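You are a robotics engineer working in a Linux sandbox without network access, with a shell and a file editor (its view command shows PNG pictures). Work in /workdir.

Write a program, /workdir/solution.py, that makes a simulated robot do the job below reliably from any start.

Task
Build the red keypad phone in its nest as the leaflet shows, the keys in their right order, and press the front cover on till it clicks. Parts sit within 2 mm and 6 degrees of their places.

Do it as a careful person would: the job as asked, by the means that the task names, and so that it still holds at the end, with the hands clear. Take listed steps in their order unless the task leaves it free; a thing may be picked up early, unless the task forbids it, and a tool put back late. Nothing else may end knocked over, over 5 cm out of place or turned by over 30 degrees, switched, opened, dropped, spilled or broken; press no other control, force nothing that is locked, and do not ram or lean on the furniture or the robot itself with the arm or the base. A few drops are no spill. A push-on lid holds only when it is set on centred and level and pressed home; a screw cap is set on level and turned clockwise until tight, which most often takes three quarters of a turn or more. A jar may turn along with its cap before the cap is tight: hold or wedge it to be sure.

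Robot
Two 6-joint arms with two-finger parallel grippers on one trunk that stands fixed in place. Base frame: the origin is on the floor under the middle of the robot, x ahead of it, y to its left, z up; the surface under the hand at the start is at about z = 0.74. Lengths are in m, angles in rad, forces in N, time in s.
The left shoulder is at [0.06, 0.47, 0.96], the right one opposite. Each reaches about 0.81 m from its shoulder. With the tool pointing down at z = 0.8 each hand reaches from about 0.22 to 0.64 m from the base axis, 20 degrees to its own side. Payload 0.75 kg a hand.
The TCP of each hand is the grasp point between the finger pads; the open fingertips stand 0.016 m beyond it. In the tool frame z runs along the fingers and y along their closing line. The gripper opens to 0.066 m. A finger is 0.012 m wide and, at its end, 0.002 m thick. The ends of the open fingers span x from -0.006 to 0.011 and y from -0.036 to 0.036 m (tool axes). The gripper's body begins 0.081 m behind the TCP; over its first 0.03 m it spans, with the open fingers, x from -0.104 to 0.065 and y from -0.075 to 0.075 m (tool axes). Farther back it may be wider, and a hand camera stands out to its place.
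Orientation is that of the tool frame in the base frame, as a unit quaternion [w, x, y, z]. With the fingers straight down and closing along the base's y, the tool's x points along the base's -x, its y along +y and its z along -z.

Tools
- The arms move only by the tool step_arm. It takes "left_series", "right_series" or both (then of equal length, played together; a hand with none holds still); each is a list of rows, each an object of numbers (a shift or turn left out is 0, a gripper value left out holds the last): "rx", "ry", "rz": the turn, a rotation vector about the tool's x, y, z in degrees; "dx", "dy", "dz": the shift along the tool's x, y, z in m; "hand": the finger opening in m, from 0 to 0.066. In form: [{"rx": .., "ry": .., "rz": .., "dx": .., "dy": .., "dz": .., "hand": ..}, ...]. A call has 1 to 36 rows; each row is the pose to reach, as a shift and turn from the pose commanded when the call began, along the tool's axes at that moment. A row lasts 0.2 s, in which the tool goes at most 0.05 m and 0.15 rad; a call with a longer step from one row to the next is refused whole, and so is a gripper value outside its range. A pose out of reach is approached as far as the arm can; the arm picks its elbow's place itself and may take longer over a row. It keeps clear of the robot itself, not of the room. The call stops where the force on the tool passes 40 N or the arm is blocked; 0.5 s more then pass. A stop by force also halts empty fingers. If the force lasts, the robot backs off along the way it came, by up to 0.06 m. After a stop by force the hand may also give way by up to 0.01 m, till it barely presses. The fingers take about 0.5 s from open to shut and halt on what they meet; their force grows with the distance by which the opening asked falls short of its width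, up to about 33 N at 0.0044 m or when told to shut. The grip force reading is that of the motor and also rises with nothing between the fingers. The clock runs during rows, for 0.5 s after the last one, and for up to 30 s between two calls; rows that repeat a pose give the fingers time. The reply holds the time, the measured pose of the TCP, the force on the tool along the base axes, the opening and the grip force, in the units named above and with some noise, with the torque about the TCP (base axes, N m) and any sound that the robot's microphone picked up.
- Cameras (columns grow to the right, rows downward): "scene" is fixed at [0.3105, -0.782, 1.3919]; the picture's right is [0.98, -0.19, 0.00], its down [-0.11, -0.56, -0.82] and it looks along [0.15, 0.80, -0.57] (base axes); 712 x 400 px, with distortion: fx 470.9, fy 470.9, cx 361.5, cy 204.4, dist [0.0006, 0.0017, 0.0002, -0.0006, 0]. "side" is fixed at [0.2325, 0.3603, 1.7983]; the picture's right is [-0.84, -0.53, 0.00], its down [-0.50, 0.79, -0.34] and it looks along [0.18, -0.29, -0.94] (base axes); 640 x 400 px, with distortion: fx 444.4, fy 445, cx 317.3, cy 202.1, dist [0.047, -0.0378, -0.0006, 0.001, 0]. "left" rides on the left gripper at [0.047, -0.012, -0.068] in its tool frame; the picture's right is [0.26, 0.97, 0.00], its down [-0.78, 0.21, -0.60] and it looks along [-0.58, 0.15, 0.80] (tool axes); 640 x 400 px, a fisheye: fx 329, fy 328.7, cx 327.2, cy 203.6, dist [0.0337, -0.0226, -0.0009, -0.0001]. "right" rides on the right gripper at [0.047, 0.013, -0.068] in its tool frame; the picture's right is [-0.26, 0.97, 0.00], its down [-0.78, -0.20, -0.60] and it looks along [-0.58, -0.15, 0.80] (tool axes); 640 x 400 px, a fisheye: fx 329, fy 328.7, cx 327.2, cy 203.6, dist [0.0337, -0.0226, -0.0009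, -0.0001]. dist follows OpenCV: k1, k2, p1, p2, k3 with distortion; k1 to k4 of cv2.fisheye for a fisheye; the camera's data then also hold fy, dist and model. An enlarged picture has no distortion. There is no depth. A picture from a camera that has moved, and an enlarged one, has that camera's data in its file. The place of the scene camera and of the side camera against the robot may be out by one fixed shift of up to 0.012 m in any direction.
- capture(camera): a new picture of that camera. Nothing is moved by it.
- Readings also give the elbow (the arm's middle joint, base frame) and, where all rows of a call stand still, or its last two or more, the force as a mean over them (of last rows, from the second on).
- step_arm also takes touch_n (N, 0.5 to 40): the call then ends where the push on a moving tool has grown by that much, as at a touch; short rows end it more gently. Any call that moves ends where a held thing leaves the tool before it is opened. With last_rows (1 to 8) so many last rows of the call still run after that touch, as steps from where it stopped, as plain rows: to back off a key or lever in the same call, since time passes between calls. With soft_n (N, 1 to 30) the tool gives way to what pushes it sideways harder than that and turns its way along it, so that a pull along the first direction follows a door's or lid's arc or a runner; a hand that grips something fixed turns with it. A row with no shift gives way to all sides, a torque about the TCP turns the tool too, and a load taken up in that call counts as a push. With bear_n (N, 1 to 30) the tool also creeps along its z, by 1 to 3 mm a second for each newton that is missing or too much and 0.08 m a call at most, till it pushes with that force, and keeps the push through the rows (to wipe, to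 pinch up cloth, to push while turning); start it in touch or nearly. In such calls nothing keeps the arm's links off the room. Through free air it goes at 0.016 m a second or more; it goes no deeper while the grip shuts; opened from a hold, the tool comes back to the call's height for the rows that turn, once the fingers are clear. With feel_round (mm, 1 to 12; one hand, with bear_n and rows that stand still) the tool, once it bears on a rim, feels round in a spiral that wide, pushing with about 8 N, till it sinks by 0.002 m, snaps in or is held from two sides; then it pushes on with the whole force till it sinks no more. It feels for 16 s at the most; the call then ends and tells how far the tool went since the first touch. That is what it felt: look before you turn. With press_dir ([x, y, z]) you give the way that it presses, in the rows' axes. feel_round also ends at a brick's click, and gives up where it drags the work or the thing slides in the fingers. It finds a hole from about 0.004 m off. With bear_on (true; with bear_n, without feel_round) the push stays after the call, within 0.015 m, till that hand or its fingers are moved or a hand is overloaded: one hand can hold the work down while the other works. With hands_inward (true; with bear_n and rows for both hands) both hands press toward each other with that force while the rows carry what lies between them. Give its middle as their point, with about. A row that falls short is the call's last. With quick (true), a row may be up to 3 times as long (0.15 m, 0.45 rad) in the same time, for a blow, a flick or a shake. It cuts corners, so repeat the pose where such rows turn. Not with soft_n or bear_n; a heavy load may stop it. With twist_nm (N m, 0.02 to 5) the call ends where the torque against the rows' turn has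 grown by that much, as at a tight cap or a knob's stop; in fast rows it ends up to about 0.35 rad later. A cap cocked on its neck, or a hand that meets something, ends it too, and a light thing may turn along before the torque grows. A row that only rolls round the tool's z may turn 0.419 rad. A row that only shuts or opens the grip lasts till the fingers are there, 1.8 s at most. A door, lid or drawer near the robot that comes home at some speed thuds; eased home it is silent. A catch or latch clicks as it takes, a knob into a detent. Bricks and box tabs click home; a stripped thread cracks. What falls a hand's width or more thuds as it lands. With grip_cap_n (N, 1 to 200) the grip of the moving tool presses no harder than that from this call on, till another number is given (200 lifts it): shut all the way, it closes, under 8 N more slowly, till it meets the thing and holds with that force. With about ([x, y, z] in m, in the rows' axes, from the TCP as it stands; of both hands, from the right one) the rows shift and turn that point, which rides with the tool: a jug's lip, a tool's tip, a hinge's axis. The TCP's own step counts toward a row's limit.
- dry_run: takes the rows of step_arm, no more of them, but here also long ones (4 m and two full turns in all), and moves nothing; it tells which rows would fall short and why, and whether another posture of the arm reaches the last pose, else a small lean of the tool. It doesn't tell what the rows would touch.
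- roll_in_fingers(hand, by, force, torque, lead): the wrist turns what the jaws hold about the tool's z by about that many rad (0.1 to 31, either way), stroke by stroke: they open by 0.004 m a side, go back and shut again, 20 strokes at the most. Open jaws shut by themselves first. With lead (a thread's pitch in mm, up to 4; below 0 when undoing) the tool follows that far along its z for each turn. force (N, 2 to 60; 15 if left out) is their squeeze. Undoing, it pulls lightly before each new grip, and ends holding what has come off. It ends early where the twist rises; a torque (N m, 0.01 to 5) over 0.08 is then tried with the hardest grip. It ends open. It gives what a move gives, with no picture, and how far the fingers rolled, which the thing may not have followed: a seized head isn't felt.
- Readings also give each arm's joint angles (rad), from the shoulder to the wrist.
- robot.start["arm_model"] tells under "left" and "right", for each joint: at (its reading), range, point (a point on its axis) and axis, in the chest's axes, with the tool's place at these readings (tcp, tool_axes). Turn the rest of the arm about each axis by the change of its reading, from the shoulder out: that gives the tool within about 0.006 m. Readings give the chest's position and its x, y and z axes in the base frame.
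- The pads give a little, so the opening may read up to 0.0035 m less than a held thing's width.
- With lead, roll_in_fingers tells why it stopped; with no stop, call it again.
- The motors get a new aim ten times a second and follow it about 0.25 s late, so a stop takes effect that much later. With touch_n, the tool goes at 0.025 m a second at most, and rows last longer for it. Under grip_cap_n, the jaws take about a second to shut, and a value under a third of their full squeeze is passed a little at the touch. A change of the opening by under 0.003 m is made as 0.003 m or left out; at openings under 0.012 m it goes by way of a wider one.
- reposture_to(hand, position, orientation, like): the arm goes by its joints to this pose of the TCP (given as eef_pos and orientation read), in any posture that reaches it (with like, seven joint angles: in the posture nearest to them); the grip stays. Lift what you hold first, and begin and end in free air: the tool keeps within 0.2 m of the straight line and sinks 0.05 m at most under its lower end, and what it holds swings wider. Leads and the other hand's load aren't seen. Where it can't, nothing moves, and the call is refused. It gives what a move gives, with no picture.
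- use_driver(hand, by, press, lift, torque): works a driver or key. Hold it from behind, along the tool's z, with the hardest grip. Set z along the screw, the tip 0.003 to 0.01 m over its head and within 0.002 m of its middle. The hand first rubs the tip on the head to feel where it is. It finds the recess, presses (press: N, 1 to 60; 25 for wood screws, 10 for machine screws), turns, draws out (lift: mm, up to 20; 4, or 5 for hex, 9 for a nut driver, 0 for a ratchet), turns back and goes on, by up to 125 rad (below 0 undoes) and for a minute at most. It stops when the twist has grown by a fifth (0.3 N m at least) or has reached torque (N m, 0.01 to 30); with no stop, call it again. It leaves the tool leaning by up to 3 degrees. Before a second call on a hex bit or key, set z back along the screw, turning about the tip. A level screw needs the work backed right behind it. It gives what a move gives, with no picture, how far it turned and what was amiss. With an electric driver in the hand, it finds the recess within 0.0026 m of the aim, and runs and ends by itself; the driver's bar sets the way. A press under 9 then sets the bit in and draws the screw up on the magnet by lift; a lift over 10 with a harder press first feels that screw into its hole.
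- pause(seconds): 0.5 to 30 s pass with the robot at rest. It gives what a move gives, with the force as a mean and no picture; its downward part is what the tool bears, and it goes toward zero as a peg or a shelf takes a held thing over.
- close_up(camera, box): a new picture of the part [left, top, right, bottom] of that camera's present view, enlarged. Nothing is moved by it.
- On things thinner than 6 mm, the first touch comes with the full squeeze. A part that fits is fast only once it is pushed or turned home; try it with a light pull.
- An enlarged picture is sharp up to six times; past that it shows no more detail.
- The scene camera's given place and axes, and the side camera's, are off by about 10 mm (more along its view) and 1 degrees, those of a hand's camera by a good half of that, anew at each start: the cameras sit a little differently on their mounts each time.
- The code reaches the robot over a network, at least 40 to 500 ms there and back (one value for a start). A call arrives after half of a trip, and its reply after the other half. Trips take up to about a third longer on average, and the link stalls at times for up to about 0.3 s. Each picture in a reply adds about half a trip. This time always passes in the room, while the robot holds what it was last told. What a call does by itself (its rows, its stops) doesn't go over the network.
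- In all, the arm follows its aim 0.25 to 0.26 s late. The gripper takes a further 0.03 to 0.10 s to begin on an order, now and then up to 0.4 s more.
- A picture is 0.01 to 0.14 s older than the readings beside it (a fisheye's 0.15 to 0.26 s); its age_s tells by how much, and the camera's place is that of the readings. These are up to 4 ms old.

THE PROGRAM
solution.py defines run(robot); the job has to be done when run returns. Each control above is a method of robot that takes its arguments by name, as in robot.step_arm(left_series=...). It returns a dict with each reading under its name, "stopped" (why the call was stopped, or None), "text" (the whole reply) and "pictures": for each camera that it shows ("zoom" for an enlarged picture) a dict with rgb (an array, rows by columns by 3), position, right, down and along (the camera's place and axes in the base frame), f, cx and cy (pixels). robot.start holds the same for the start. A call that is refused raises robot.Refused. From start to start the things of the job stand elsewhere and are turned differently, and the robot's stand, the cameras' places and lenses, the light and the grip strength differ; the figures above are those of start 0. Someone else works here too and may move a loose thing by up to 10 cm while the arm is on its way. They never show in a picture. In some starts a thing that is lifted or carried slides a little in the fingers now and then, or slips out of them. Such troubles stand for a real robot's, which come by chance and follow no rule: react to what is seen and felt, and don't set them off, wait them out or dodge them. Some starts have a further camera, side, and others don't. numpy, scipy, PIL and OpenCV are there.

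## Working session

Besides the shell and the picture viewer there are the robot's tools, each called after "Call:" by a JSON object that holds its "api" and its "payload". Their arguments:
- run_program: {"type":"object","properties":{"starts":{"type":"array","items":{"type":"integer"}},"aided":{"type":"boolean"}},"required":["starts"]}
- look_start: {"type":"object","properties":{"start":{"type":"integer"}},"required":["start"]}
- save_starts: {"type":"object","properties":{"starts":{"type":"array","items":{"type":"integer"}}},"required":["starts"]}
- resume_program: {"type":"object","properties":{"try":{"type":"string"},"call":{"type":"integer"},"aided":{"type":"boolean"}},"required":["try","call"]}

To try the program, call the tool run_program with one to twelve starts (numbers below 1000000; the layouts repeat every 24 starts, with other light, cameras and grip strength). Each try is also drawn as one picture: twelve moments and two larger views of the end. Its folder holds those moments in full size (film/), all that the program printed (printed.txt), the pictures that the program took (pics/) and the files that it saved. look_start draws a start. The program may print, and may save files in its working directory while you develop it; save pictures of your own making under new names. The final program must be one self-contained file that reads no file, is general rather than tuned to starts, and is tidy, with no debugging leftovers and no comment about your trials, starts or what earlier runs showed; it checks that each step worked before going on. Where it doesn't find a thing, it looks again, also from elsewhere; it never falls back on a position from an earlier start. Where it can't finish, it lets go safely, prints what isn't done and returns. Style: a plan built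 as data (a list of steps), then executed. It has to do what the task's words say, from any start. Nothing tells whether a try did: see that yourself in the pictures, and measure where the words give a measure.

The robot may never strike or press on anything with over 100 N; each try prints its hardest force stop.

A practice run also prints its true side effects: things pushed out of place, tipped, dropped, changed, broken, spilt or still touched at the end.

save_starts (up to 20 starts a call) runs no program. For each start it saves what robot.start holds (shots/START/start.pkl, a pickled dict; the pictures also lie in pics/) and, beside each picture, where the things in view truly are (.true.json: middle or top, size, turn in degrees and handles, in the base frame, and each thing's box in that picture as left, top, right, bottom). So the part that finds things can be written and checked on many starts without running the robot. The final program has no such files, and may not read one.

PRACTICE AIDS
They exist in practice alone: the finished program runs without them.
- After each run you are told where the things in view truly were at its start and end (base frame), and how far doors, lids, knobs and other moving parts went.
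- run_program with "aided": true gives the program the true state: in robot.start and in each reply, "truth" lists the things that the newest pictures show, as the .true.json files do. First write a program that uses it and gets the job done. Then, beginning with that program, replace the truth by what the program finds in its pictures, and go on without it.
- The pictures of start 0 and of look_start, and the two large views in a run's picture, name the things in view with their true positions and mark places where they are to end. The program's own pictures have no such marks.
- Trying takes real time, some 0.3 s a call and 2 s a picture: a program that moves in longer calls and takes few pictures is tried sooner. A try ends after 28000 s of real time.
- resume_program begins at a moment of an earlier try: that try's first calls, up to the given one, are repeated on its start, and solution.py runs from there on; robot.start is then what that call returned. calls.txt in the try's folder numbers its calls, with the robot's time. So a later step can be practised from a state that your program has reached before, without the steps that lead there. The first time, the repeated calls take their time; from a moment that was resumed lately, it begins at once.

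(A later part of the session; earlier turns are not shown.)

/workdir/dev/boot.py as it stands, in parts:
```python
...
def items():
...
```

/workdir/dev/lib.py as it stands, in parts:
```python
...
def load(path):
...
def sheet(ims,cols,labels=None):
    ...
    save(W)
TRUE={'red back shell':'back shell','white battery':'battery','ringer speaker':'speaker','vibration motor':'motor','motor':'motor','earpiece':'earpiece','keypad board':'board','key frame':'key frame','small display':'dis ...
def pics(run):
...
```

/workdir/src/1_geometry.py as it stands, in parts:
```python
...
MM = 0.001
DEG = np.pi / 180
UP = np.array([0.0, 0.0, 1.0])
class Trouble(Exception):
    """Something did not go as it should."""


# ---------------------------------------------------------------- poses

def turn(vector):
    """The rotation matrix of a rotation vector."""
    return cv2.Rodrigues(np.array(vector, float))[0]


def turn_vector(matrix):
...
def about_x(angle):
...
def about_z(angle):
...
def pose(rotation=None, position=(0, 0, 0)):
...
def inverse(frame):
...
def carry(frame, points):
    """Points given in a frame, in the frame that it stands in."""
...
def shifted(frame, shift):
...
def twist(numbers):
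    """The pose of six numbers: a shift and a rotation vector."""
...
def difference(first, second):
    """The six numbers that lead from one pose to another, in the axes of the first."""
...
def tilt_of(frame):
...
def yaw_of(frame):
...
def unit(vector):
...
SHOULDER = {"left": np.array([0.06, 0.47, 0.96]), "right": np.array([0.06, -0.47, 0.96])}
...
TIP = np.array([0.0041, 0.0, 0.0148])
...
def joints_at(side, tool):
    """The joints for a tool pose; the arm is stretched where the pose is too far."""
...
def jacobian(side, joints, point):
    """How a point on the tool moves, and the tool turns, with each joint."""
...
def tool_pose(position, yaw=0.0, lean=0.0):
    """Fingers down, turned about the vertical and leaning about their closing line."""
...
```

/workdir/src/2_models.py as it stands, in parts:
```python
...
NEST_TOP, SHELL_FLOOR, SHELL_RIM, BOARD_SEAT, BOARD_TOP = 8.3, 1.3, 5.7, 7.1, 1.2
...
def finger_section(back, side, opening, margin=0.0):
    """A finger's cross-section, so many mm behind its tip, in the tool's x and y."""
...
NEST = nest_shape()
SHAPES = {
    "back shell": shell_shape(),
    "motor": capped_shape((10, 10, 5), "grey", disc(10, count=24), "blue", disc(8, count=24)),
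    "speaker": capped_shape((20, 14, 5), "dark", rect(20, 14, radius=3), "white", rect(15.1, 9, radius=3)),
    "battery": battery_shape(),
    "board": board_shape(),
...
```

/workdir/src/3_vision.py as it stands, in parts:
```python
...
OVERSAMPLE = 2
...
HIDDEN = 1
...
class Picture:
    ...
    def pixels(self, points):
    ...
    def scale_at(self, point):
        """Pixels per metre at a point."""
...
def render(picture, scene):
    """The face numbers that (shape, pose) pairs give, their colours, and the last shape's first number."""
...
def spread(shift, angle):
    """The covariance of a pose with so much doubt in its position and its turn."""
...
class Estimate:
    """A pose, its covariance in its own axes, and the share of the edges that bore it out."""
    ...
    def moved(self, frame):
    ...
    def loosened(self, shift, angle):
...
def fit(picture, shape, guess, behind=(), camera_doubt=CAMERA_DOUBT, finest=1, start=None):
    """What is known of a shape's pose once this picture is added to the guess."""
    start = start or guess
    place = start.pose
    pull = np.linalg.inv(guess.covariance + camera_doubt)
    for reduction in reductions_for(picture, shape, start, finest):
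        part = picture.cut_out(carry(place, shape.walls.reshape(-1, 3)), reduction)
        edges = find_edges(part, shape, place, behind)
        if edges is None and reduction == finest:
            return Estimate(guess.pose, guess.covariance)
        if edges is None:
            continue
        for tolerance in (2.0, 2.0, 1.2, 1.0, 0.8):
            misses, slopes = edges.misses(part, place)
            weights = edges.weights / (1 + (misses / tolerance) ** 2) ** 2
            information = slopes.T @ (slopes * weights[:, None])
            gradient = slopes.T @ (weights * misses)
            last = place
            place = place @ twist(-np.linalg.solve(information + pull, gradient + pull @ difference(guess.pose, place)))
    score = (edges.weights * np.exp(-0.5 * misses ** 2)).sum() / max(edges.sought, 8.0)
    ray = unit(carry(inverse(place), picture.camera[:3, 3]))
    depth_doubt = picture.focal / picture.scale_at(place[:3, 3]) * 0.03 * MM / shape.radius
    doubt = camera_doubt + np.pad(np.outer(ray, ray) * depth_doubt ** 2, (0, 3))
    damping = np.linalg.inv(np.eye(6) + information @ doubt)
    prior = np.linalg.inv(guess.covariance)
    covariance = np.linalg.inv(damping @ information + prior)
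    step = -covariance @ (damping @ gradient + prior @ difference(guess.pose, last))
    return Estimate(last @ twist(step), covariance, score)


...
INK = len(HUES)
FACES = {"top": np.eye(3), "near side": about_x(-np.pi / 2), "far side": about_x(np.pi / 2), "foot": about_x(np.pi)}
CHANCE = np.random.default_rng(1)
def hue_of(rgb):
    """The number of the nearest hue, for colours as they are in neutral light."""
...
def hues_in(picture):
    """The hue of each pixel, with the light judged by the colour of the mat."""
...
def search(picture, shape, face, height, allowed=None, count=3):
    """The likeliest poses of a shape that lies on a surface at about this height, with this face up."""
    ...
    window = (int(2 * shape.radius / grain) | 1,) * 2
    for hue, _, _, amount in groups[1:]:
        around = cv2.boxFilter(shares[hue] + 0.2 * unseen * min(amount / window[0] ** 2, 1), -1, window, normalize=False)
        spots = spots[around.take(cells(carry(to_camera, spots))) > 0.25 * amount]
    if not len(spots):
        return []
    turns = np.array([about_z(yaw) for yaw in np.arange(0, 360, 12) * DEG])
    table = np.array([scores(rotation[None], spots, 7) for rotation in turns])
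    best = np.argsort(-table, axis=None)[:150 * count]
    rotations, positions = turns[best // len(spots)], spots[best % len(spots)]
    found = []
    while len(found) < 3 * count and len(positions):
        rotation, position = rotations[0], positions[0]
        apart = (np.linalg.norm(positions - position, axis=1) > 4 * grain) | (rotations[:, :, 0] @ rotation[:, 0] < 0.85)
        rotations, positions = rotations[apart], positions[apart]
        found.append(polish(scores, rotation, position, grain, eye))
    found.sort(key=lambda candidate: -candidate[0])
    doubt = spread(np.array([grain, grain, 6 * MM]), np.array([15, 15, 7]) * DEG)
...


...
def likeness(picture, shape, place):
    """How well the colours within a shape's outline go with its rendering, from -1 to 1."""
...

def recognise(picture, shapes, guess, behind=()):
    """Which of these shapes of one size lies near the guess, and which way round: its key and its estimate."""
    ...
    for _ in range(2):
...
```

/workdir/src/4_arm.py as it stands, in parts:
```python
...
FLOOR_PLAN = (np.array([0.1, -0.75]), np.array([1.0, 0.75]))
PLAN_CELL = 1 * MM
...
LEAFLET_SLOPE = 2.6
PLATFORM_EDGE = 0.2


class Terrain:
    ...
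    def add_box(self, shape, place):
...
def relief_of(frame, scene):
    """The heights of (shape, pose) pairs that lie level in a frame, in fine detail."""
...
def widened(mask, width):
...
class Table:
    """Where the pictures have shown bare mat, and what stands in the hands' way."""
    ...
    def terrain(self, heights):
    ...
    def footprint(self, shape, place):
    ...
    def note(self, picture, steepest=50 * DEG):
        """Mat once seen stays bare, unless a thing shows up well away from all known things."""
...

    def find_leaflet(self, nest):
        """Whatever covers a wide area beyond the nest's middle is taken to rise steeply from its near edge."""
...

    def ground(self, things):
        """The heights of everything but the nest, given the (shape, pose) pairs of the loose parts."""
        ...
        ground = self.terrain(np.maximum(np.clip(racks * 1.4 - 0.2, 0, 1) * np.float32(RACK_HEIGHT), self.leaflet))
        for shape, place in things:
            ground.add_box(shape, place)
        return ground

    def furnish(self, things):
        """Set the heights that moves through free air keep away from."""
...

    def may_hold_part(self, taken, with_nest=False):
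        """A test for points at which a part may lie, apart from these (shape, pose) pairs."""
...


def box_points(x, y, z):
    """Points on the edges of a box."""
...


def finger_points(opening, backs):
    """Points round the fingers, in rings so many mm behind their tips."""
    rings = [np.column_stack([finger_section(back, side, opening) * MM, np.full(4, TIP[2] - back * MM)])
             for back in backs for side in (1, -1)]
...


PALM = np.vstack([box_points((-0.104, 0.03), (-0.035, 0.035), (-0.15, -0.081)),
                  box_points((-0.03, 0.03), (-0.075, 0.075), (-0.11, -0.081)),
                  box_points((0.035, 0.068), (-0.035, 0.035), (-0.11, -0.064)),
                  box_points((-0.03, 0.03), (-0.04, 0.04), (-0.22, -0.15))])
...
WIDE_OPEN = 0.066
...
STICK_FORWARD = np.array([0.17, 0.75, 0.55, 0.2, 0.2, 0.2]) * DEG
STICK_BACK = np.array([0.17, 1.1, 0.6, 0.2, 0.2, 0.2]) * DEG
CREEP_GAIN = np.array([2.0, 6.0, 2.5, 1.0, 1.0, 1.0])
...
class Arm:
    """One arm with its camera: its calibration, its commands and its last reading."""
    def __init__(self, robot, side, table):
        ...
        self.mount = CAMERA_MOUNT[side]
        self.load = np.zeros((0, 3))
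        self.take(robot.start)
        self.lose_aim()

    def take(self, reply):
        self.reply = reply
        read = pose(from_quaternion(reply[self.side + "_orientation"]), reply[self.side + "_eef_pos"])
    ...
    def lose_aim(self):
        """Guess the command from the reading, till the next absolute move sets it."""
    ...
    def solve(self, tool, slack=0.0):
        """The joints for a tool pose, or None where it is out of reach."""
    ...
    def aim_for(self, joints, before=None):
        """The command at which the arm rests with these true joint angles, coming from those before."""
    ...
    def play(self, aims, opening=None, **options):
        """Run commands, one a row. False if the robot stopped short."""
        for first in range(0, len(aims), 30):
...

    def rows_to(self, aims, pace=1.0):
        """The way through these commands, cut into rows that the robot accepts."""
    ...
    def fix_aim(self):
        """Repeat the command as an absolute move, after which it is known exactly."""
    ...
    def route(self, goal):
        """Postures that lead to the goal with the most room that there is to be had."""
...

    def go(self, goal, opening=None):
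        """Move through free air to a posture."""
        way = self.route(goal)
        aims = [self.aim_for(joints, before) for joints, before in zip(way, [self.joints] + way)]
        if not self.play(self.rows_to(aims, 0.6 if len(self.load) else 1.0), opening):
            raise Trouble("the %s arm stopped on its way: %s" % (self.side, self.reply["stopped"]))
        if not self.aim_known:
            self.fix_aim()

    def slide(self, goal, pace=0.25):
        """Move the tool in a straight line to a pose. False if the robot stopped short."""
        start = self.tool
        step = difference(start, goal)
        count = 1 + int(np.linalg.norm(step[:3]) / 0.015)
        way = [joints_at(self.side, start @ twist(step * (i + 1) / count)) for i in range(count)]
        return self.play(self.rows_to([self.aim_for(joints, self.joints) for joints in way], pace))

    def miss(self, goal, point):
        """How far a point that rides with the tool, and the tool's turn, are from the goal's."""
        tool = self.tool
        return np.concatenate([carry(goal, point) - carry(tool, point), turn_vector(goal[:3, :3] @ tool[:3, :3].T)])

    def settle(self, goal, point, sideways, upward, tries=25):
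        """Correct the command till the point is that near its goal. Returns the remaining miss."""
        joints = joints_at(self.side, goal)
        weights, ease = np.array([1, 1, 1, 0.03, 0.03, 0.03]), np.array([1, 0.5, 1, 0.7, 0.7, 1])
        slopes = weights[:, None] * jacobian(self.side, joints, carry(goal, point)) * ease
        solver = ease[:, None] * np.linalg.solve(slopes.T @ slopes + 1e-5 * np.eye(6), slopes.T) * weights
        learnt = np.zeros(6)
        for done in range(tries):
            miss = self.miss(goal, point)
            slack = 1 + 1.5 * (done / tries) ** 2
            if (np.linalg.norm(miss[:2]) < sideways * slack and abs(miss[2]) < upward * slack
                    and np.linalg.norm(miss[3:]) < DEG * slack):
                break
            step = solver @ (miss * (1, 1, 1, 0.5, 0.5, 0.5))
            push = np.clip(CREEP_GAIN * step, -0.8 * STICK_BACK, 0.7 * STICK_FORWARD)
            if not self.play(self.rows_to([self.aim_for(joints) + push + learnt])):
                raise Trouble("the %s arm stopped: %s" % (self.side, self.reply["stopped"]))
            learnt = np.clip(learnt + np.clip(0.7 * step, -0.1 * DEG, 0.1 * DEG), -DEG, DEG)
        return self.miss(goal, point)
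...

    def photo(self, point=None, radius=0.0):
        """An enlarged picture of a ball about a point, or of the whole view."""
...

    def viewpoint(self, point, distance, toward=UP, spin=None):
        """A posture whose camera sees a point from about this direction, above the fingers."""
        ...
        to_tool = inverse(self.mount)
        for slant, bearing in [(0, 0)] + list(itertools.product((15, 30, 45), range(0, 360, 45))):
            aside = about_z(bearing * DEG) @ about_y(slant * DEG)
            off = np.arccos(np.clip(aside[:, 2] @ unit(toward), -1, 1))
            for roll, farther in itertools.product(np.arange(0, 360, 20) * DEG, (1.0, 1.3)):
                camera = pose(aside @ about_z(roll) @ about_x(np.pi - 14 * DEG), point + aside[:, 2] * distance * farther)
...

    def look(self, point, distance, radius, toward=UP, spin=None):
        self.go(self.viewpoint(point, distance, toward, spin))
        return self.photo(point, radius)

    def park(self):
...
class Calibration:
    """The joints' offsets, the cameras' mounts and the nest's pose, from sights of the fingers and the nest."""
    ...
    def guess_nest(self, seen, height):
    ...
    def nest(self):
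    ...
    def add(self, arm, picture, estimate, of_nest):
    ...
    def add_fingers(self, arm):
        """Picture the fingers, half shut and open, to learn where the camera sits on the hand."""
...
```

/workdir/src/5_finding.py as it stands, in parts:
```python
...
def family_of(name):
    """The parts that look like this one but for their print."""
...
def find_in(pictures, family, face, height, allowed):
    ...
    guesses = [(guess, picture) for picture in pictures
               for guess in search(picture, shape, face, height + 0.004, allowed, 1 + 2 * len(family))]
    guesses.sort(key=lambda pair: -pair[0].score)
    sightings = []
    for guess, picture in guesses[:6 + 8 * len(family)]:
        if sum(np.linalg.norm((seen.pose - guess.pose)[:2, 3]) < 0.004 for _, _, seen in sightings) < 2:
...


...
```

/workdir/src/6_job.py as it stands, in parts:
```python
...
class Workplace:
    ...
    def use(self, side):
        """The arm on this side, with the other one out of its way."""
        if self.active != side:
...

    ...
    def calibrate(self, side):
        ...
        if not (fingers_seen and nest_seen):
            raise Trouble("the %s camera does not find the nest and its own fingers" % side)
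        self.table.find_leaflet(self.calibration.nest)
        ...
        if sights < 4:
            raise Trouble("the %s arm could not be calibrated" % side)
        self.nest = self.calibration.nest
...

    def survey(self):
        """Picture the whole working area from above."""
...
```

```bash
cd /workdir; export OMP_NUM_THREADS=1 OPENBLAS_NUM_THREADS=1; python - <<'E'
p='/workdir/src/3_vision.py'; s=open(p).read()
s=s.replace("""        apart = (np.linalg.norm(positions - position, axis=1) > 4 * grain) | (rotations[:, :, 0] @ rotation[:, 0] < 0.85)
""","""        apart = np.linalg.norm(positions - position, axis=1) > 4 * grain
        apart |= np.abs(rotations[:, :, 0] @ rotation[:, 0]) < 0.85
""")
s=s.replace("while len(found) < 3 * count and","while len(found) < 2 * count and")
s=s.replace("best = np.argsort(-table, axis=None)[:150 * count]","best = np.argsort(-table, axis=None)[:150 * count]\n    best = best[table.take(best) > 0.45]")
open(p,'w').write(s)
p='/workdir/src/5_finding.py'; s=open(p).read()
s=s.replace("allowed, 1 + 2 * len(family))]","allowed, 2 + len(family))]")
s=s.replace("guesses[:6 + 8 * len(family)]","guesses[:6 + 5 * len(family)]")
open(p,'w').write(s)
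E
cd dev; python s1.py 017_start0 017_start8 017_start5 017_start9 017_start10 016_start12
```

```text
017_start0 0.4 19.8 missing ['key frame']
   cover  0.56 [620] t0/0 | shell  0.92 [7-1-3] t1/0 | board  0.72 [43-1] t14/15 | ttery  0.94 [43-1] t0/0 | splay  0.98 [64-2] t0/0 | l row  0.71 [71-1] t23/24 | w 123  0.94 [621] t2/0 | w 789  0.88 [5-1-4] t2/0 | w 456  0.84 [617] t8/0 | w *0#  0.85 [61-1] t28/25 | eaker  0.97 [107-8] t0/0 | piece  0.94 [54-1] t3/0 | motor  0.65 [23-12] t8/0
017_start8 0.4 18.9 missing []
   cover  0.71 [630] t0/0 | shell  0.73 [43-3] t0/0 | board  0.81 [44-1] t6/7 | frame  0.75 [62-1] t0/0 | ttery  0.96 [63-1] t0/0 | splay  0.97 [85-4] t15/17 | l row  0.88 [540] t0/0 | w 456  0.91 [620] t1/0 | w *0#  0.91 [510] t2/0 | w 123  0.95 [51-2] t3/0 | w 789  0.72 [630] t1/0 | eaker  0.97 [105-9] t1/0 | piece  0.61 [23-6] t29/54 | motor  0.63 [30-12] t5/0
017_start5 0.4 21.9 missing []
   cover  0.74 [2-5-4] t2/0 | shell  0.86 [4-6-4] t0/0 | board  0.72 [7-50] t6/7 | frame  0.92 [4-6-3] t0/0 | ttery  0.96 [6-5-3] t0/0 | splay  0.94 [4-5-7] t23/22 | l row  0.79 [3-7-3] t4/0 | w *0#  0.89 [1-6-1] t3/0 | w 123  0.83 [2-7-6] t4/0 | w 789  0.66 [2-60] t30/30 | eaker  0.98 [1-4-7] t1/0 | piece  0.78 [12-6-7] t7/0 | motor  0.60 [4-2-14] t2/0 | w 456 foot 0.72 [1-82] t176/90
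017_start9 0.4 27.6 missing []
   cover  0.87 [-1-41] t0/0 | shell  0.78 [0-6-3] t0/0 | board  0.76 [3-4-1] t12/13 | frame  0.89 [-1-2-1] t0/0 | ttery  0.89 [2-3-1] t0/0 | splay  0.96 [-1-1-2] t25/25 | w 789  0.90 [-3-4-7] t19/23 | w 123  0.91 [-1-3-2] t2/0 | w *0#  0.69 [-1-31] t23/23 | eaker  0.96 [60-6] t1/0 | piece  0.93 [-5-2-11] t2/0 | motor  0.59 [1-5-11] t6/0 | l row foot 0.98 [79-551] t173/0 | w 456 foot 0.88 [-1388713] t164/180
017_start10 0.3 17.9 missing []
   cover  0.68 [4-2-1] t0/0 | shell  0.77 [4-2-3] t0/0 | board  0.69 [6-1-1] t13/13 | frame  0.85 [5-20] t0/0 | ttery  0.95 [6-10] t0/0 | splay  0.96 [5-2-1] t16/17 | l row  0.74 [1-1-5] t24/27 | w 456  0.95 [3-21] t0/0 | w 123  0.93 [4-1-2] t1/0 | w *0#  0.91 [5-1-2] t2/0 | w 789  0.82 [3-1-3] t18/20 | eaker  0.96 [92-7] t2/0 | motor  0.61 [3-3-10] t5/0 | piece near 0.72 [-58-45910] t69/163
016_start12 0.3 15.6 missing []
   cover  0.84 [-3-7-6] t0/0 | shell  0.76 [4-4-4] t1/0 | board  0.79 [4-72] t0/0 | frame  0.76 [0-7-4] t0/0 | ttery  0.97 [2-7-1] t0/0 | splay  0.97 [2-10-4] t20/20 | l row  0.85 [-4-9-1] t3/0 | w 123  0.95 [0-6-1] t2/0 | w 789  0.94 [1-6-3] t1/0 | w *0#  0.91 [1-5-2] t0/0 | w 456  0.93 [-1-11-3] t0/0 | eaker  0.96 [6-9-7] t1/0 | piece  0.90 [-2-6-8] t8/0 | motor  0.55 [2-9-12] t4/0
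```

```bash
cd /workdir/dev; export OMP_NUM_THREADS=1 OPENBLAS_NUM_THREADS=1; cat > t.py <<'E'
from lib import *
L=pickle.load(open('layouts.pkl','rb'))
ims=[];lab=[]
for r,name in [('017_start0','key frame'),('017_start9','call row'),('017_start9','row 456'),('017_start8','earpiece'),('017_start10','earpiece'),('017_start5','row 456')]:
    get,M=pics(r); P=[get(i) for i in pickle.load(open('../runs/%s/survey.pkl'%r,'rb'))]
    T={TRUE[t['name']]:t for t in L[int(r.split('start')[1])%24].values()}
    c=np.array(T[name]['centre'])
    P=sorted(P,key=lambda p:np.abs(p.pixels(c)-320).max())[:3]
    for p in P:
        u=p.pixels(c); h=int(p.scale_at(c)*(SHAPES[name].radius+0.02))
        ims.append(cv2.resize(cv2.getRectSubPix(p.rgb,(2*h,2*h),tuple(u)),(300,300),interpolation=cv2.INTER_CUBIC)); lab.append('%s %d'%(r[4:],p.number))
        if name in('key frame','call row'):
            for g in search(p,SHAPES[name],'top',.743,None,3):
                if np.linalg.norm(g.pose[:2,3]-c[:2])<.02:
                    k,e=recognise(p,family_of(name),g); print(name,p.number,'%.2f %.2f %.2f'%(g.score,e.score,likeness(p,SHAPES[k],e.pose)),(e.pose[:3,3]-c)*1e3)
sheet(ims,6,lab)
E
python t.py
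```

```text
key frame 32 0.98 0.89 0.80 [ 6.    1.73 -2.33]
key frame 32 0.97 0.90 0.82 [ 6.22  1.78 -1.76]
key frame 32 0.85 0.22 0.47 [ 8.73 -5.98  9.04]
key frame 31 1.01 0.85 0.84 [ 5.23  1.25 -0.34]
key frame 31 0.87 0.16 -0.01 [0.23 1.85 3.9 ]
key frame 31 0.86 0.85 0.84 [ 5.24  1.26 -0.42]
key frame 36 0.90 0.92 0.90 [ 4.92  0.98 -2.38]
key frame 36 0.85 0.28 -0.03 [-1.6  -4.06  1.56]
key frame 36 0.80 0.31 0.57 [ -4.81  11.98 -12.47]
```

View /workdir/dev/v.png

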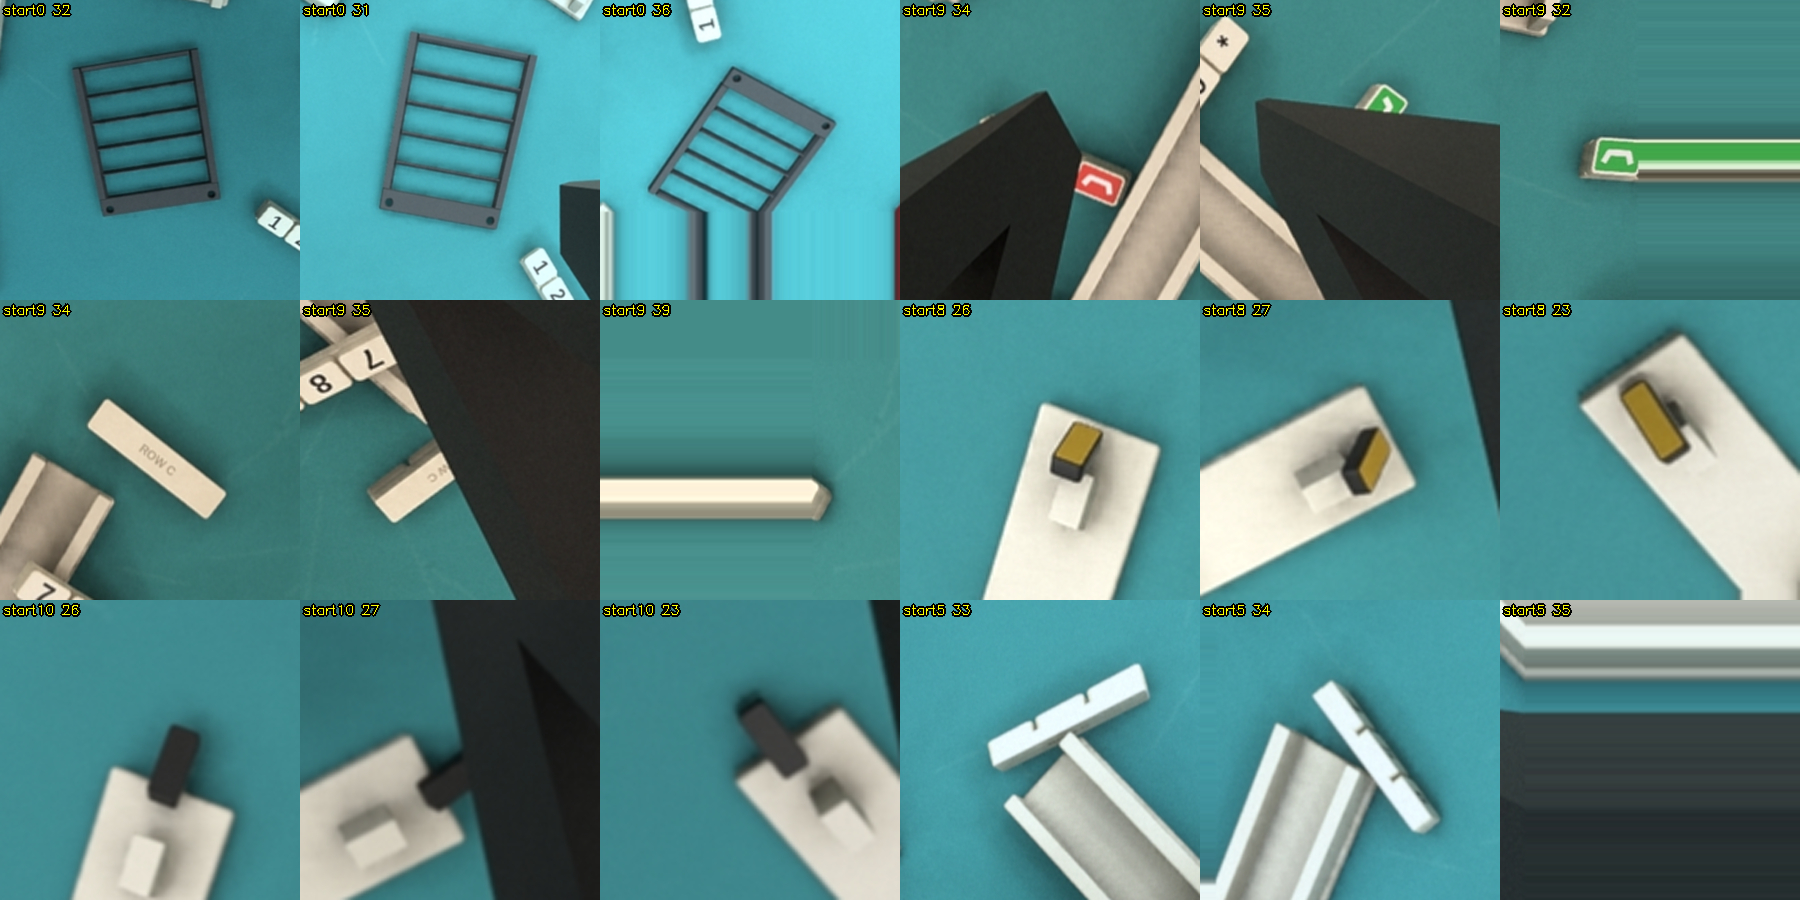

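```bash
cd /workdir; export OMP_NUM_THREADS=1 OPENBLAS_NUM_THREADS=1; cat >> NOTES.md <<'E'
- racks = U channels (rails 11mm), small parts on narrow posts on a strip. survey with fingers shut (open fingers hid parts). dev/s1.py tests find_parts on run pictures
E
python - <<'E'
p='/workdir/src/3_vision.py'; s=open(p).read()
s=s.replace("picture.scale_at(place[:3, 3]) * 0.03 * MM / shape.radius","picture.scale_at(place[:3, 3]) * 0.08 * MM / shape.radius")
s=s.replace('''def recognise(''','''def standing_out(picture, shape, place):
    """How far the hues within a shape's outline are its own, and those round it are others."""
    canvas, colours, first = render(picture, [(shape, place)])
    canvas, hues = canvas[::OVERSAMPLE, ::OVERSAMPLE], hues_in(picture)
    own = canvas >= first
    distance = cv2.distanceTransform(np.uint8(~own), cv2.DIST_L2, 3) / picture.scale_at(place[:3, 3])
    around = (distance > 0.7 * MM) & (distance < 2.5 * MM) & (canvas != HIDDEN)
    if not own.any() or not around.any():
        return 0.0
    expected = hue_of(colours)[canvas[own]]
    return float((hues[own] == expected).mean() * (hues[around] != np.bincount(expected).argmax()).mean())


def recognise(''')
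open(p,'w').write(s)

p='/workdir/src/4_arm.py'; s=open(p).read()
a=s.index("    def may_hold_part"); b=s.index("def box_points")
s=s[:a]+'''    def may_hold(self, shape, taken, with_nest):
        """A test for the points at which a shape's middle may lie, apart from these (shape, pose) pairs."""
        free = (self.leaflet == 0) & self.seen & (with_nest | ~widened(self.nest, 0.004))
        free[:PLATFORM_CELLS + 20] = False
        mask = widened(~self.bare & free, max(0.012, 0.8 * shape.radius)) & widened(free, 0.008)
        for other in taken:
            mask &= ~self.footprint(*other)
        return self.terrain(mask).at

    def open_spots(self, radius, near, things):
        """Points near another, each with bare mat this far round it."""
        free = self.bare & (self.ground(things).heights < 0.5 * MM) & ~self.nest
        room = cv2.distanceTransform(np.uint8(free), cv2.DIST_L2, 3)[::10, ::10] * PLAN_CELL
        spots = FLOOR_PLAN[0] + 10 * PLAN_CELL * np.argwhere(room > min(radius, 0.9 * room.max()))
        chosen = []
        for spot in spots[np.argsort(np.linalg.norm(spots - near, axis=1))]:
            if len(chosen) < 3 and all(np.linalg.norm(spot - other) > 0.05 for other in chosen):
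                chosen.append(spot)
        return [np.append(spot, self.height) for spot in chosen]


'''+s[b:]
s=s.replace("PLATFORM_EDGE = 0.2\n","PLATFORM_CELLS = 75\nPLATFORM_HEIGHT = 0.1\n")
s=s.replace("""        for shape, place in things:
            ground.add_box(shape, place)
""","""        ground.heights[:PLATFORM_CELLS] = PLATFORM_HEIGHT
        for shape, place in things:
            ground.add_box(shape, place)
""")
s=s.replace('''def finger_points(opening, backs):
    """Points round the fingers, in rings so many mm behind their tips."""
    rings = [np.column_stack([finger_section(back, side, opening) * MM''','''@functools.lru_cache(64)
def finger_points(opening, backs=(0, 2, 5, 10, 18, 30), margin=0.0):
    """Points round the fingers, in rings so many mm behind their tips."""
    rings = [np.column_stack([finger_section(back, side, opening, margin) * MM''')
a=s.index("    def go(self"); b=s.index("    def photo(")
s=s[:a]+'''    def go(self, goal, opening=None):
        """Move through free air to a posture."""
        way, self.learnt = self.route(goal), np.zeros(6)
        aims = [self.aim_for(joints, before) for joints, before in zip(way, [self.joints] + way)]
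        self.play(self.rows_to(aims, 0.6 if len(self.load) else 1.0), opening)
        if not self.aim_known:
            self.fix_aim()

    def slide(self, goal, opening=None, pace=0.25):
        """Move the tool in a straight line to a pose."""
        start = self.tool
        step = difference(start, goal)
        count = 1 + int(np.linalg.norm(step[:3]) / 0.015)
        way = [joints_at(self.side, start @ twist(step * (i + 1) / count)) for i in range(count)]
        self.play(self.rows_to([self.aim_for(joints, self.joints) + self.learnt for joints in way], pace), opening)

    def miss(self, goal, point):
        """How far a point that rides with the tool, and the tool's turn, are from the goal's."""
        tool = self.tool
        return np.concatenate([carry(goal, point) - carry(tool, point), turn_vector(goal[:3, :3] @ tool[:3, :3].T)])

    def settle(self, goal, point, sideways, upward, angle=DEG, press=0.0, tries=20):
        """Correct the command till the point is that near its goal, and return what is still missing.

        With press, the tool is aimed that far below the goal, where something is expected to stop it.
        """
        joints = joints_at(self.side, shifted(goal, -UP * press))
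        weights = np.repeat([1, sideways / angle], 3)
        ease = np.array([1, 0.5, 1, 0.7, 0.7, 1])
        slopes = weights[:, None] * jacobian(self.side, joints, carry(goal, point)) * ease
        solver = ease[:, None] * np.linalg.solve(slopes.T @ slopes + 1e-5 * np.eye(6), slopes.T) * weights
        for done in range(tries):
            miss = self.miss(goal, point)
            slack = 1 + 1.5 * (done / tries) ** 2
            height = -miss[2] if press else abs(miss[2])
            if max(np.linalg.norm(miss[:2]) / sideways, height / upward,
                   np.linalg.norm(miss[3:] * (0.6, 0.6, 1)) / angle) < slack:
                break
            step = solver @ (miss * (1, 1, 0 if press else 1, 0.5, 0.5, 0.7))
            push = np.clip(CREEP_GAIN * (step - solver[:, 2] * press), -0.8 * STICK_BACK, 0.7 * STICK_FORWARD)
            self.play(self.rows_to([self.aim_for(joints) + push + self.learnt]))
            self.learnt = np.clip(self.learnt + np.clip(0.7 * step, -0.1 * DEG, 0.1 * DEG), -DEG, DEG)
        return self.miss(goal, point)

    def grip(self, opening, **options):
        """Work the fingers and leave the arm's command as it is."""
        self.play([self.aim] * 2, opening, **options)

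'''+s[b:]
s=s.replace('''        """Run commands, one a row. False if the robot stopped short."""''','''        """Run commands, one a row."""''')
s=s.replace('''                self.lose_aim()
                return False
        return True
''','''                self.lose_aim()
                raise Stopped("the %s arm stopped: %s" % (self.side, self.reply["stopped"] or "out of reach"))
''')
s=s.replace("        self.load = np.zeros((0, 3))\n","        self.load = np.zeros((0, 3))\n        self.learnt = np.zeros(6)\n")
s=s.replace('''    def look(self, point, distance, radius, toward=UP, spin=None):
        self.go(self.viewpoint(point, distance, toward, spin))''','''    def look(self, point, distance, radius, toward=UP, spin=None):
        self.go(self.viewpoint(point, distance, toward, spin), 0.0)''')
s=s.replace("for slant, bearing in [(0, 0)] + list(itertools.product((15, 30, 45), range(0, 360, 45))):","for slant, bearing in [(0, 0)] + list(itertools.product((13, 26, 39, 50), range(0, 360, 30))):")
s=s.replace("np.arange(0, 360, 20) * DEG, (1.0, 1.3))","np.arange(0, 360, 24) * DEG, (1.0, 1.3))")
s=s.replace('''            for roll, farther in itertools''','''            for roll, farther in itertools''')
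open(p,'w').write(s)
p='/workdir/src/1_geometry.py'; s=open(p).read()
s=s.replace('''    """Something did not go as it should."""
''','''    """Something did not go as it should."""


class Stopped(Trouble):
    """The robot ended a move early."""


class Lost(Trouble):
    """A part is not where it was expected."""
''')
open(p,'w').write(s)
E
cat > src/5_finding.py <<'E'


# ---------------------------------------------------------------- finding parts

DIGIT_ROWS = tuple(name for name in SHAPES if name.startswith("row "))
SYMMETRY = {"motor": 360, "speaker": 2, "earpiece": 2}
LEAST_SCORE = 0.42
LEAST_LIKENESS = {"back shell": 0.35, "key frame": 0.4}
SMALL = 0.025


def family_of(name):
    """The parts that look like this one but for their print."""
    return {other: SHAPES[other] for other in (DIGIT_ROWS if name in DIGIT_ROWS else [name])}


def faces_of(name):
    """The faces that a part may have on top: only small ones are looked for when they have fallen over."""
    return list(FACES) if SHAPES[name].radius < SMALL else ["top"]


def face_up(place):
    return max(FACES, key=lambda face: place[2, :3] @ FACES[face][2])


def middle_of(name, estimate):
    return carry(estimate.pose, SHAPES[name].middle)


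def squared_up(name, estimate, like):
    """Of the poses in which a symmetric part looks the same, the one that is turned most like another."""
    step = 2 * np.pi / SYMMETRY.get(name, 1)
    spin = about_z(np.round(yaw_of(inverse(estimate.pose) @ like) / step) * step)
    both = np.kron(np.eye(2), spin)
    return Estimate(estimate.pose @ pose(spin), both.T @ estimate.covariance @ both, estimate.score)


def conviction(picture, name, estimate):
    """How well a picture bears out a part, from 0 to 1."""
    shape = SHAPES[name]
    if estimate.score < LEAST_SCORE:
        return 0.0
    if unit(carry(inverse(estimate.pose), picture.camera[:3, 3]))[2] < 0.35:
        alike, least = standing_out(picture, shape, estimate.pose), 0.45
    else:
        alike, least = likeness(picture, shape, estimate.pose), LEAST_LIKENESS.get(name, 0.65)
    return estimate.score * alike if alike > least else 0.0


def rests_near(name, estimate, height):
    return -0.014 < carry(estimate.pose, SHAPES[name].corners)[:, 2].min() - height < 0.035


def sightings_in(pictures, family, face, height, allowed):
    """The convincing sightings of a family's members, as (conviction, name, estimate)."""
    shape = next(iter(family.values()))
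    guesses = [(guess, picture) for picture in pictures
               for guess in search(picture, shape, face, height + 0.004, allowed, 2 + len(family))]
    sightings = []
    for guess, picture in sorted(guesses, key=lambda pair: -pair[0].score)[:6 + 5 * len(family)]:
        name, seen = recognise(picture, family, guess)
        if rests_near(name, seen, height) and allowed(middle_of(name, seen)):
            sightings.append((conviction(picture, name, seen), name, seen))
    return [sighting for sighting in sightings if sighting[0] > 0]


def find_parts(pictures, names, known, table, with_nest=False):
    """For each of the named parts that the pictures seem to show, where it may be, the likeliest place first."""
    found = {}
    for upright, name in itertools.product((True, False), sorted(names, key=lambda name: -SHAPES[name].radius)):
        if name in found:
            continue
        others = {**known, **{other: places[0] for other, places in found.items() if face_up(places[0].pose) == "top"}}
        allowed = table.may_hold(SHAPES[name], [(SHAPES[other], seen.pose) for other, seen in others.items()], with_nest)
        family = family_of(name) if upright else {name: SHAPES[name]}
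        sightings = [sighting for face in faces_of(name) if (face == "top") == upright
                     for sighting in sightings_in(pictures, family, face, table.height, allowed)]
        for _, member, seen in sorted(sightings, key=lambda sighting: -sighting[0]):
            if member in names and all(np.linalg.norm((seen.pose - other.pose)[:2, 3]) > 0.015
                                       for other in found.get(member, ())):
                found.setdefault(member, []).append(seen)
    return found


def tilted_variants(name, guess):
    """A guess, and for a small part the same one leaning steeply to each side."""
    middle = SHAPES[name].middle
    axes = [guess.pose[:3, :3].T @ axis for axis in (guess.pose[:3, 0], np.cross(UP, guess.pose[:3, 0]))]
    leans = [turn(axis * angle) for axis in axes for angle in (-45 * DEG, 45 * DEG) if SHAPES[name].radius < SMALL]
    return [guess] + [Estimate(guess.pose @ pose(lean, middle - lean @ middle), spread(3 * MM, 15 * DEG)) for lean in leans]


def in_both(pictures, name, guess, behind):
    """A part as two pictures from different sides show it: (conviction, name, estimate)."""
    first, second = pictures
    name, seen = recognise(first, family_of(name), guess, behind)
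    if seen.score < LEAST_SCORE:
        return 0.0, name, seen
    both = fit(second, SHAPES[name], seen.loosened(0.5 * MM, 0.5 * DEG), behind, start=seen.loosened(1.5 * MM, 2 * DEG))
    again = fit(first, SHAPES[name], Estimate(both.pose, spread(0.4 * MM, 0.8 * DEG)), behind)
    return min(conviction(first, name, again), conviction(second, name, both)), name, both


def study(pictures, name, guess, height, behind=()):
    """The best account of what lies near a guess, from two close pictures."""
    centre, shape = middle_of(name, guess), SHAPES[name]
    best = max((in_both(order, name, guess, behind) for order in (pictures, pictures[::-1])), key=lambda b: b[0])
    for face, order in itertools.product(faces_of(name), (pictures, pictures[::-1])):
        if best[0] > 0.4 and (shape.radius > SMALL or (best[0] > 0.55 and tilt_of(best[2].pose) < 35 * DEG)):
            break
        for other in search(order[0], shape, face, max(centre[2] - shape.middle[2], height), count=1,
                            allowed=lambda points: np.linalg.norm((points - centre)[:, :2], axis=1) < 0.025):
            for variant in tilted_variants(name, other):
                best = max(best, in_both(order, name, variant, behind), key=lambda b: b[0])
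    return best
E
cat > src/6_planner.py <<'E'


# ---------------------------------------------------------------- planning grasps

WIDEST_GRASP = 0.057
TIP_WIDTH = 0.01
PICK_MARGINS = ((5 * MM, 0.0), (3.5 * MM, 0.6), (2.2 * MM, 1.8))
RELEASE = 4.5 * MM
HOVER = 0.03
STAGING_NEAR = np.array([0.35, 0.02])
STAGING_COST = 5.0
TURNS_LEFT = {"top": 0, "near side": 1, "far side": 1, "foot": 2}


@dataclass
class Grasp:
    """The tool's pose in a part's frame, the part's width between the fingers, and how poor a grasp that is."""
    hold: np.ndarray
    width: float
    cost: float = 0.0


@dataclass
class Move:
    """A part is taken by this arm with this grasp, and put down in its seat or, for now, on the table."""
    cost: float
    arm: Arm
    grasp: Grasp
    opening: float
    target: np.ndarray
    to_seat: bool


@functools.cache
def grasps_of(shape, face):
    """The ways to pinch a shape from above when this face is on top."""
    to_part = inverse(pose(FACES[face], -FACES[face] @ shape.middle))
    extent = np.abs(FACES[face] @ shape.size)
    thick = extent[2]
    depths = [thick] + ([thick + 1.5 * MM] if thick < 3 * MM else []) + [
        depth for depth in np.array([2.2, 3, 3.7, 4.5, 6]) * MM if depth < thick - 0.9 * MM]
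    grasps = []
    for quarter in range(4):
        length, width = extent[quarter % 2], extent[1 - quarter % 2]
        steps = int((length / 2 - 7 * MM) / (7 * MM)) if width < 0.02 else int((length / 2 - 7 * MM) / (12 * MM))
        offsets = np.linspace(-1, 1, 2 * steps + 1) * (length / 2 - 9 * MM) if steps > 0 else [0.0]
        for lean, offset, depth in itertools.product(np.arange(-45, 46, 5) * DEG, offsets, depths):
            tool = tool_pose((0, 0, 0), quarter * np.pi / 2, lean)
            downhill = np.array([-np.sign(tool[2, 0] + 1e-9), 0, 0])
            touching = min(TIP_WIDTH, depth / (abs(np.sin(lean)) + 1e-9))
            corner, middle = carry(tool, [TIP + downhill * TIP_WIDTH / 2, TIP + downhill * (TIP_WIDTH - touching) / 2])
            tool[:3, 3] = about_z(quarter * np.pi / 2)[:, 0] * offset - middle * (1, 1, 0) + UP * (thick / 2 - depth - corner[2])
            cost = ((3 * MM / min(depth, 4.5 * MM)) ** 2 + 1.5 * (1 - touching / TIP_WIDTH) + 2 * abs(offset) / length
                    + 2.5 * max(-lean, 0))
            if width < WIDEST_GRASP:
                grasps.append(Grasp(to_part @ tool, width, cost))
    return grasps


def resting(shape, rotation, spot):
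    """The pose of a shape that is turned so and touches the table at this spot."""
    corners = (shape.corners - shape.middle) @ rotation.T
    return pose(rotation, spot - UP * corners[:, 2].min() - rotation @ shape.middle)


class Planner:
    """Chooses how to take one part and where to put it, in the workplace as it is known now."""

    def __init__(self, place, step):
        self.place, self.step, self.shape = place, step, SHAPES[step.part]
        self.others = place.loose_things(step.part)
        self.terrains = [place.table.ground(self.others), relief_of(place.nest, place.built)]
        self.seat = place.seat_of(step.part)

    def gaps(self, points):
        return np.minimum(*(terrain.gaps(points) for terrain in self.terrains))

    def posture_cost(self, arm, tool):
        joints = arm.solve(tool, 0.03)
        if joints is None or arm.solve(shifted(tool, UP * HOVER)) is None:
            return np.inf
        room = self.gaps(carry(tool, PALM)).min()
        if room < 0.003:
            return np.inf
        return (3 * max(0.7 - joints[2], 0) + 3 * max(0.55 - joints[4], 0) + 0.3 * abs(joints[3])
                + 120 * max(0.018 - room, 0) + (1 + tool[2, 2]) * 3)

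    def pick_cost(self, arm, grasp, source):
        """What speaks against taking the part so, and how far to open the fingers for it."""
        tool = source @ grasp.hold
        lowest = carry(tool, finger_points(grasp.width))[:, 2].min() - self.place.table.height
        cost = self.posture_cost(arm, tool) if lowest > -1.2 * MM and abs(tool[2, 1]) < 0.6 else np.inf
        if cost == np.inf:
            return cost, WIDE_OPEN
        choices = []
        for margin, extra in PICK_MARGINS:
            opening = min(grasp.width + 2 * margin, WIDE_OPEN)
            hits = np.clip(-(self.gaps(carry(tool, finger_points(opening))) + 0.6 * MM) / (2 * MM), 0, 1)
            choices.append((cost + extra + 6 * hits.max() + 40 * hits.mean(), opening))
        return min(choices)

    def drop(self, grasp, target):
        """How far above its target the part must be let go, so that the fingers touch nothing."""
        points = np.vstack([finger_points(grasp.width + extra, margin=0.3) for extra in (0.0, RELEASE)])
        return max(-self.gaps(carry(target @ grasp.hold, points)).min(), 0.0)

    def put_cost(self, arm, grasp, target, most_drop):
        cost = self.posture_cost(arm, target @ grasp.hold)
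        drop = self.drop(grasp, target) if cost < np.inf else 0.0
        return cost + 1.5 * drop / MM if drop <= most_drop else np.inf

    def seat_cost(self, arm, grasp, slack=0.0):
        return self.put_cost(arm, grasp, self.seat, 0.4 * self.step.guide * MM + slack)

    @functools.cached_property
    def seating_grasps(self):
        """The best grasps with which the part can be put into its seat, as (cost, arm, grasp)."""
        ways = [(grasp.cost + self.seat_cost(arm, grasp), arm, grasp)
                for arm in self.place.arms.values() for grasp in grasps_of(self.shape, "top")]
        return sorted((way for way in ways if way[0] < np.inf), key=lambda way: way[0])

    def stagings(self):
        """Poses on the table from which the part can go on, as (cost of the rest, pose), the cheapest first."""
        spots = self.place.table.open_spots(self.shape.radius + 0.025, STAGING_NEAR, self.others)
        options = []
        for spot, yaw, face in itertools.product(spots, np.arange(0, 360, 30) * DEG, faces_of(self.step.part)):
            target = resting(self.shape, about_z(yaw) @ FACES[face], spot)
            if face == "top":
                rest = min([cost + self.pick_cost(arm, grasp, target)[0] for cost, arm, grasp in self.seating_grasps[:12]],
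                           default=np.inf)
            else:
                rest = self.seating_grasps[0][0] + 4 + (STAGING_COST + 15) * TURNS_LEFT[face]
            options.append((STAGING_COST + rest, target))
            if self.shape.radius < SMALL:
                for lean in np.array([-15, 15] + ([-30, 30] if face == "top" else [])) * DEG:
                    options.append((STAGING_COST + rest + 8 * abs(lean),
                                    resting(self.shape, about_z(yaw) @ about_x(lean) @ FACES[face], spot)))
        return sorted(options, key=lambda option: option[0])

    def via_table(self, picks, best):
        """The best of a given move and those that put the part on the table with one of these picks."""
        for rest, target in self.stagings():
            for cost, arm, grasp, opening in picks:
                if cost + rest >= (best.cost if best else np.inf):
                    break
                if (target[:3, :3] @ grasp.hold[:3, 2])[2] < -0.65:
                    total = cost + rest + self.put_cost(arm, grasp, target, 5 * MM)
                    if total < (best.cost if best else np.inf):
                        best = Move(total, arm, grasp, opening, target, False)
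        return best

    def best_move(self, source, failed):
        """The best move from where the part lies. Grasps like those that have failed count as worse."""
        def penalty(arm, grasp):
            return sum(4 * np.exp(-np.sum((difference(grasp.hold, other.grasp.hold) / np.repeat([0.012, 0.4], 3)) ** 2))
                       for other in failed if other.arm is arm)

        if not self.seating_grasps:
            raise Trouble("no arm reaches the seat of the %s" % self.step.part)
        best = None
        for cost, arm, grasp in self.seating_grasps:
            if best is None or cost < best.cost:
                extra, opening = self.pick_cost(arm, grasp, source)
                total = cost + extra + penalty(arm, grasp)
                if total < (best.cost if best else np.inf):
                    best = Move(total, arm, grasp, opening, self.seat, True)
        if best is None or best.cost > self.seating_grasps[0][0] + STAGING_COST + 4:
            picks = []
            for face in faces_of(self.step.part):
                for arm, grasp in itertools.product(self.place.arms.values(), grasps_of(self.shape, face)):
                    if source[2, :3] @ FACES[face][2] > 0.4:
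                        cost, opening = self.pick_cost(arm, grasp, source)
                        if cost < np.inf:
                            picks.append((grasp.cost + cost + penalty(arm, grasp), arm, grasp, opening))
            best = self.via_table(sorted(picks, key=lambda pick: pick[0]), best)
        if best is None:
            raise Trouble("no hand can take the %s where it lies" % self.step.part)
        return best
E
git init -q 2>/dev/null; mv src/6_job.py src/7_job.py
cat > src/7_job.py <<'E'


# ---------------------------------------------------------------- the plan

@dataclass
class Seat:
    """Put a part on its support, at this place (mm, in the support's frame), between guides this tall (mm)."""
    part: str
    support: str
    at: tuple
    guide: float


@dataclass
class Press:
    """Press a seated part home at these points (mm, in its frame)."""
    part: str
    points: tuple


PLAN = [
    Seat("back shell", "nest", (0, 0, NEST_TOP), 5.0),
    Seat("motor", "back shell", (14.5, 34, SHELL_FLOOR), 2.7),
    Seat("speaker", "back shell", (-10.5, 34, SHELL_FLOOR), 2.7),
    Seat("battery", "back shell", (0, -18, SHELL_FLOOR), 2.7),
    Seat("board", "back shell", (0, 0, BOARD_SEAT), 4.9),
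    Seat("earpiece", "board", (0, 52.4, BOARD_TOP), 2.0),
    Seat("display", "board", (0, 27, BOARD_TOP), 2.0),
    Seat("key frame", "board", (0, -27, BOARD_TOP), 3.7),
    Seat("call row", "key frame", (0, 25, 0), 2.4),
    Seat("row 123", "key frame", (0, 14, 0), 2.4),
    Seat("row 456", "key frame", (0, 3, 0), 2.4),
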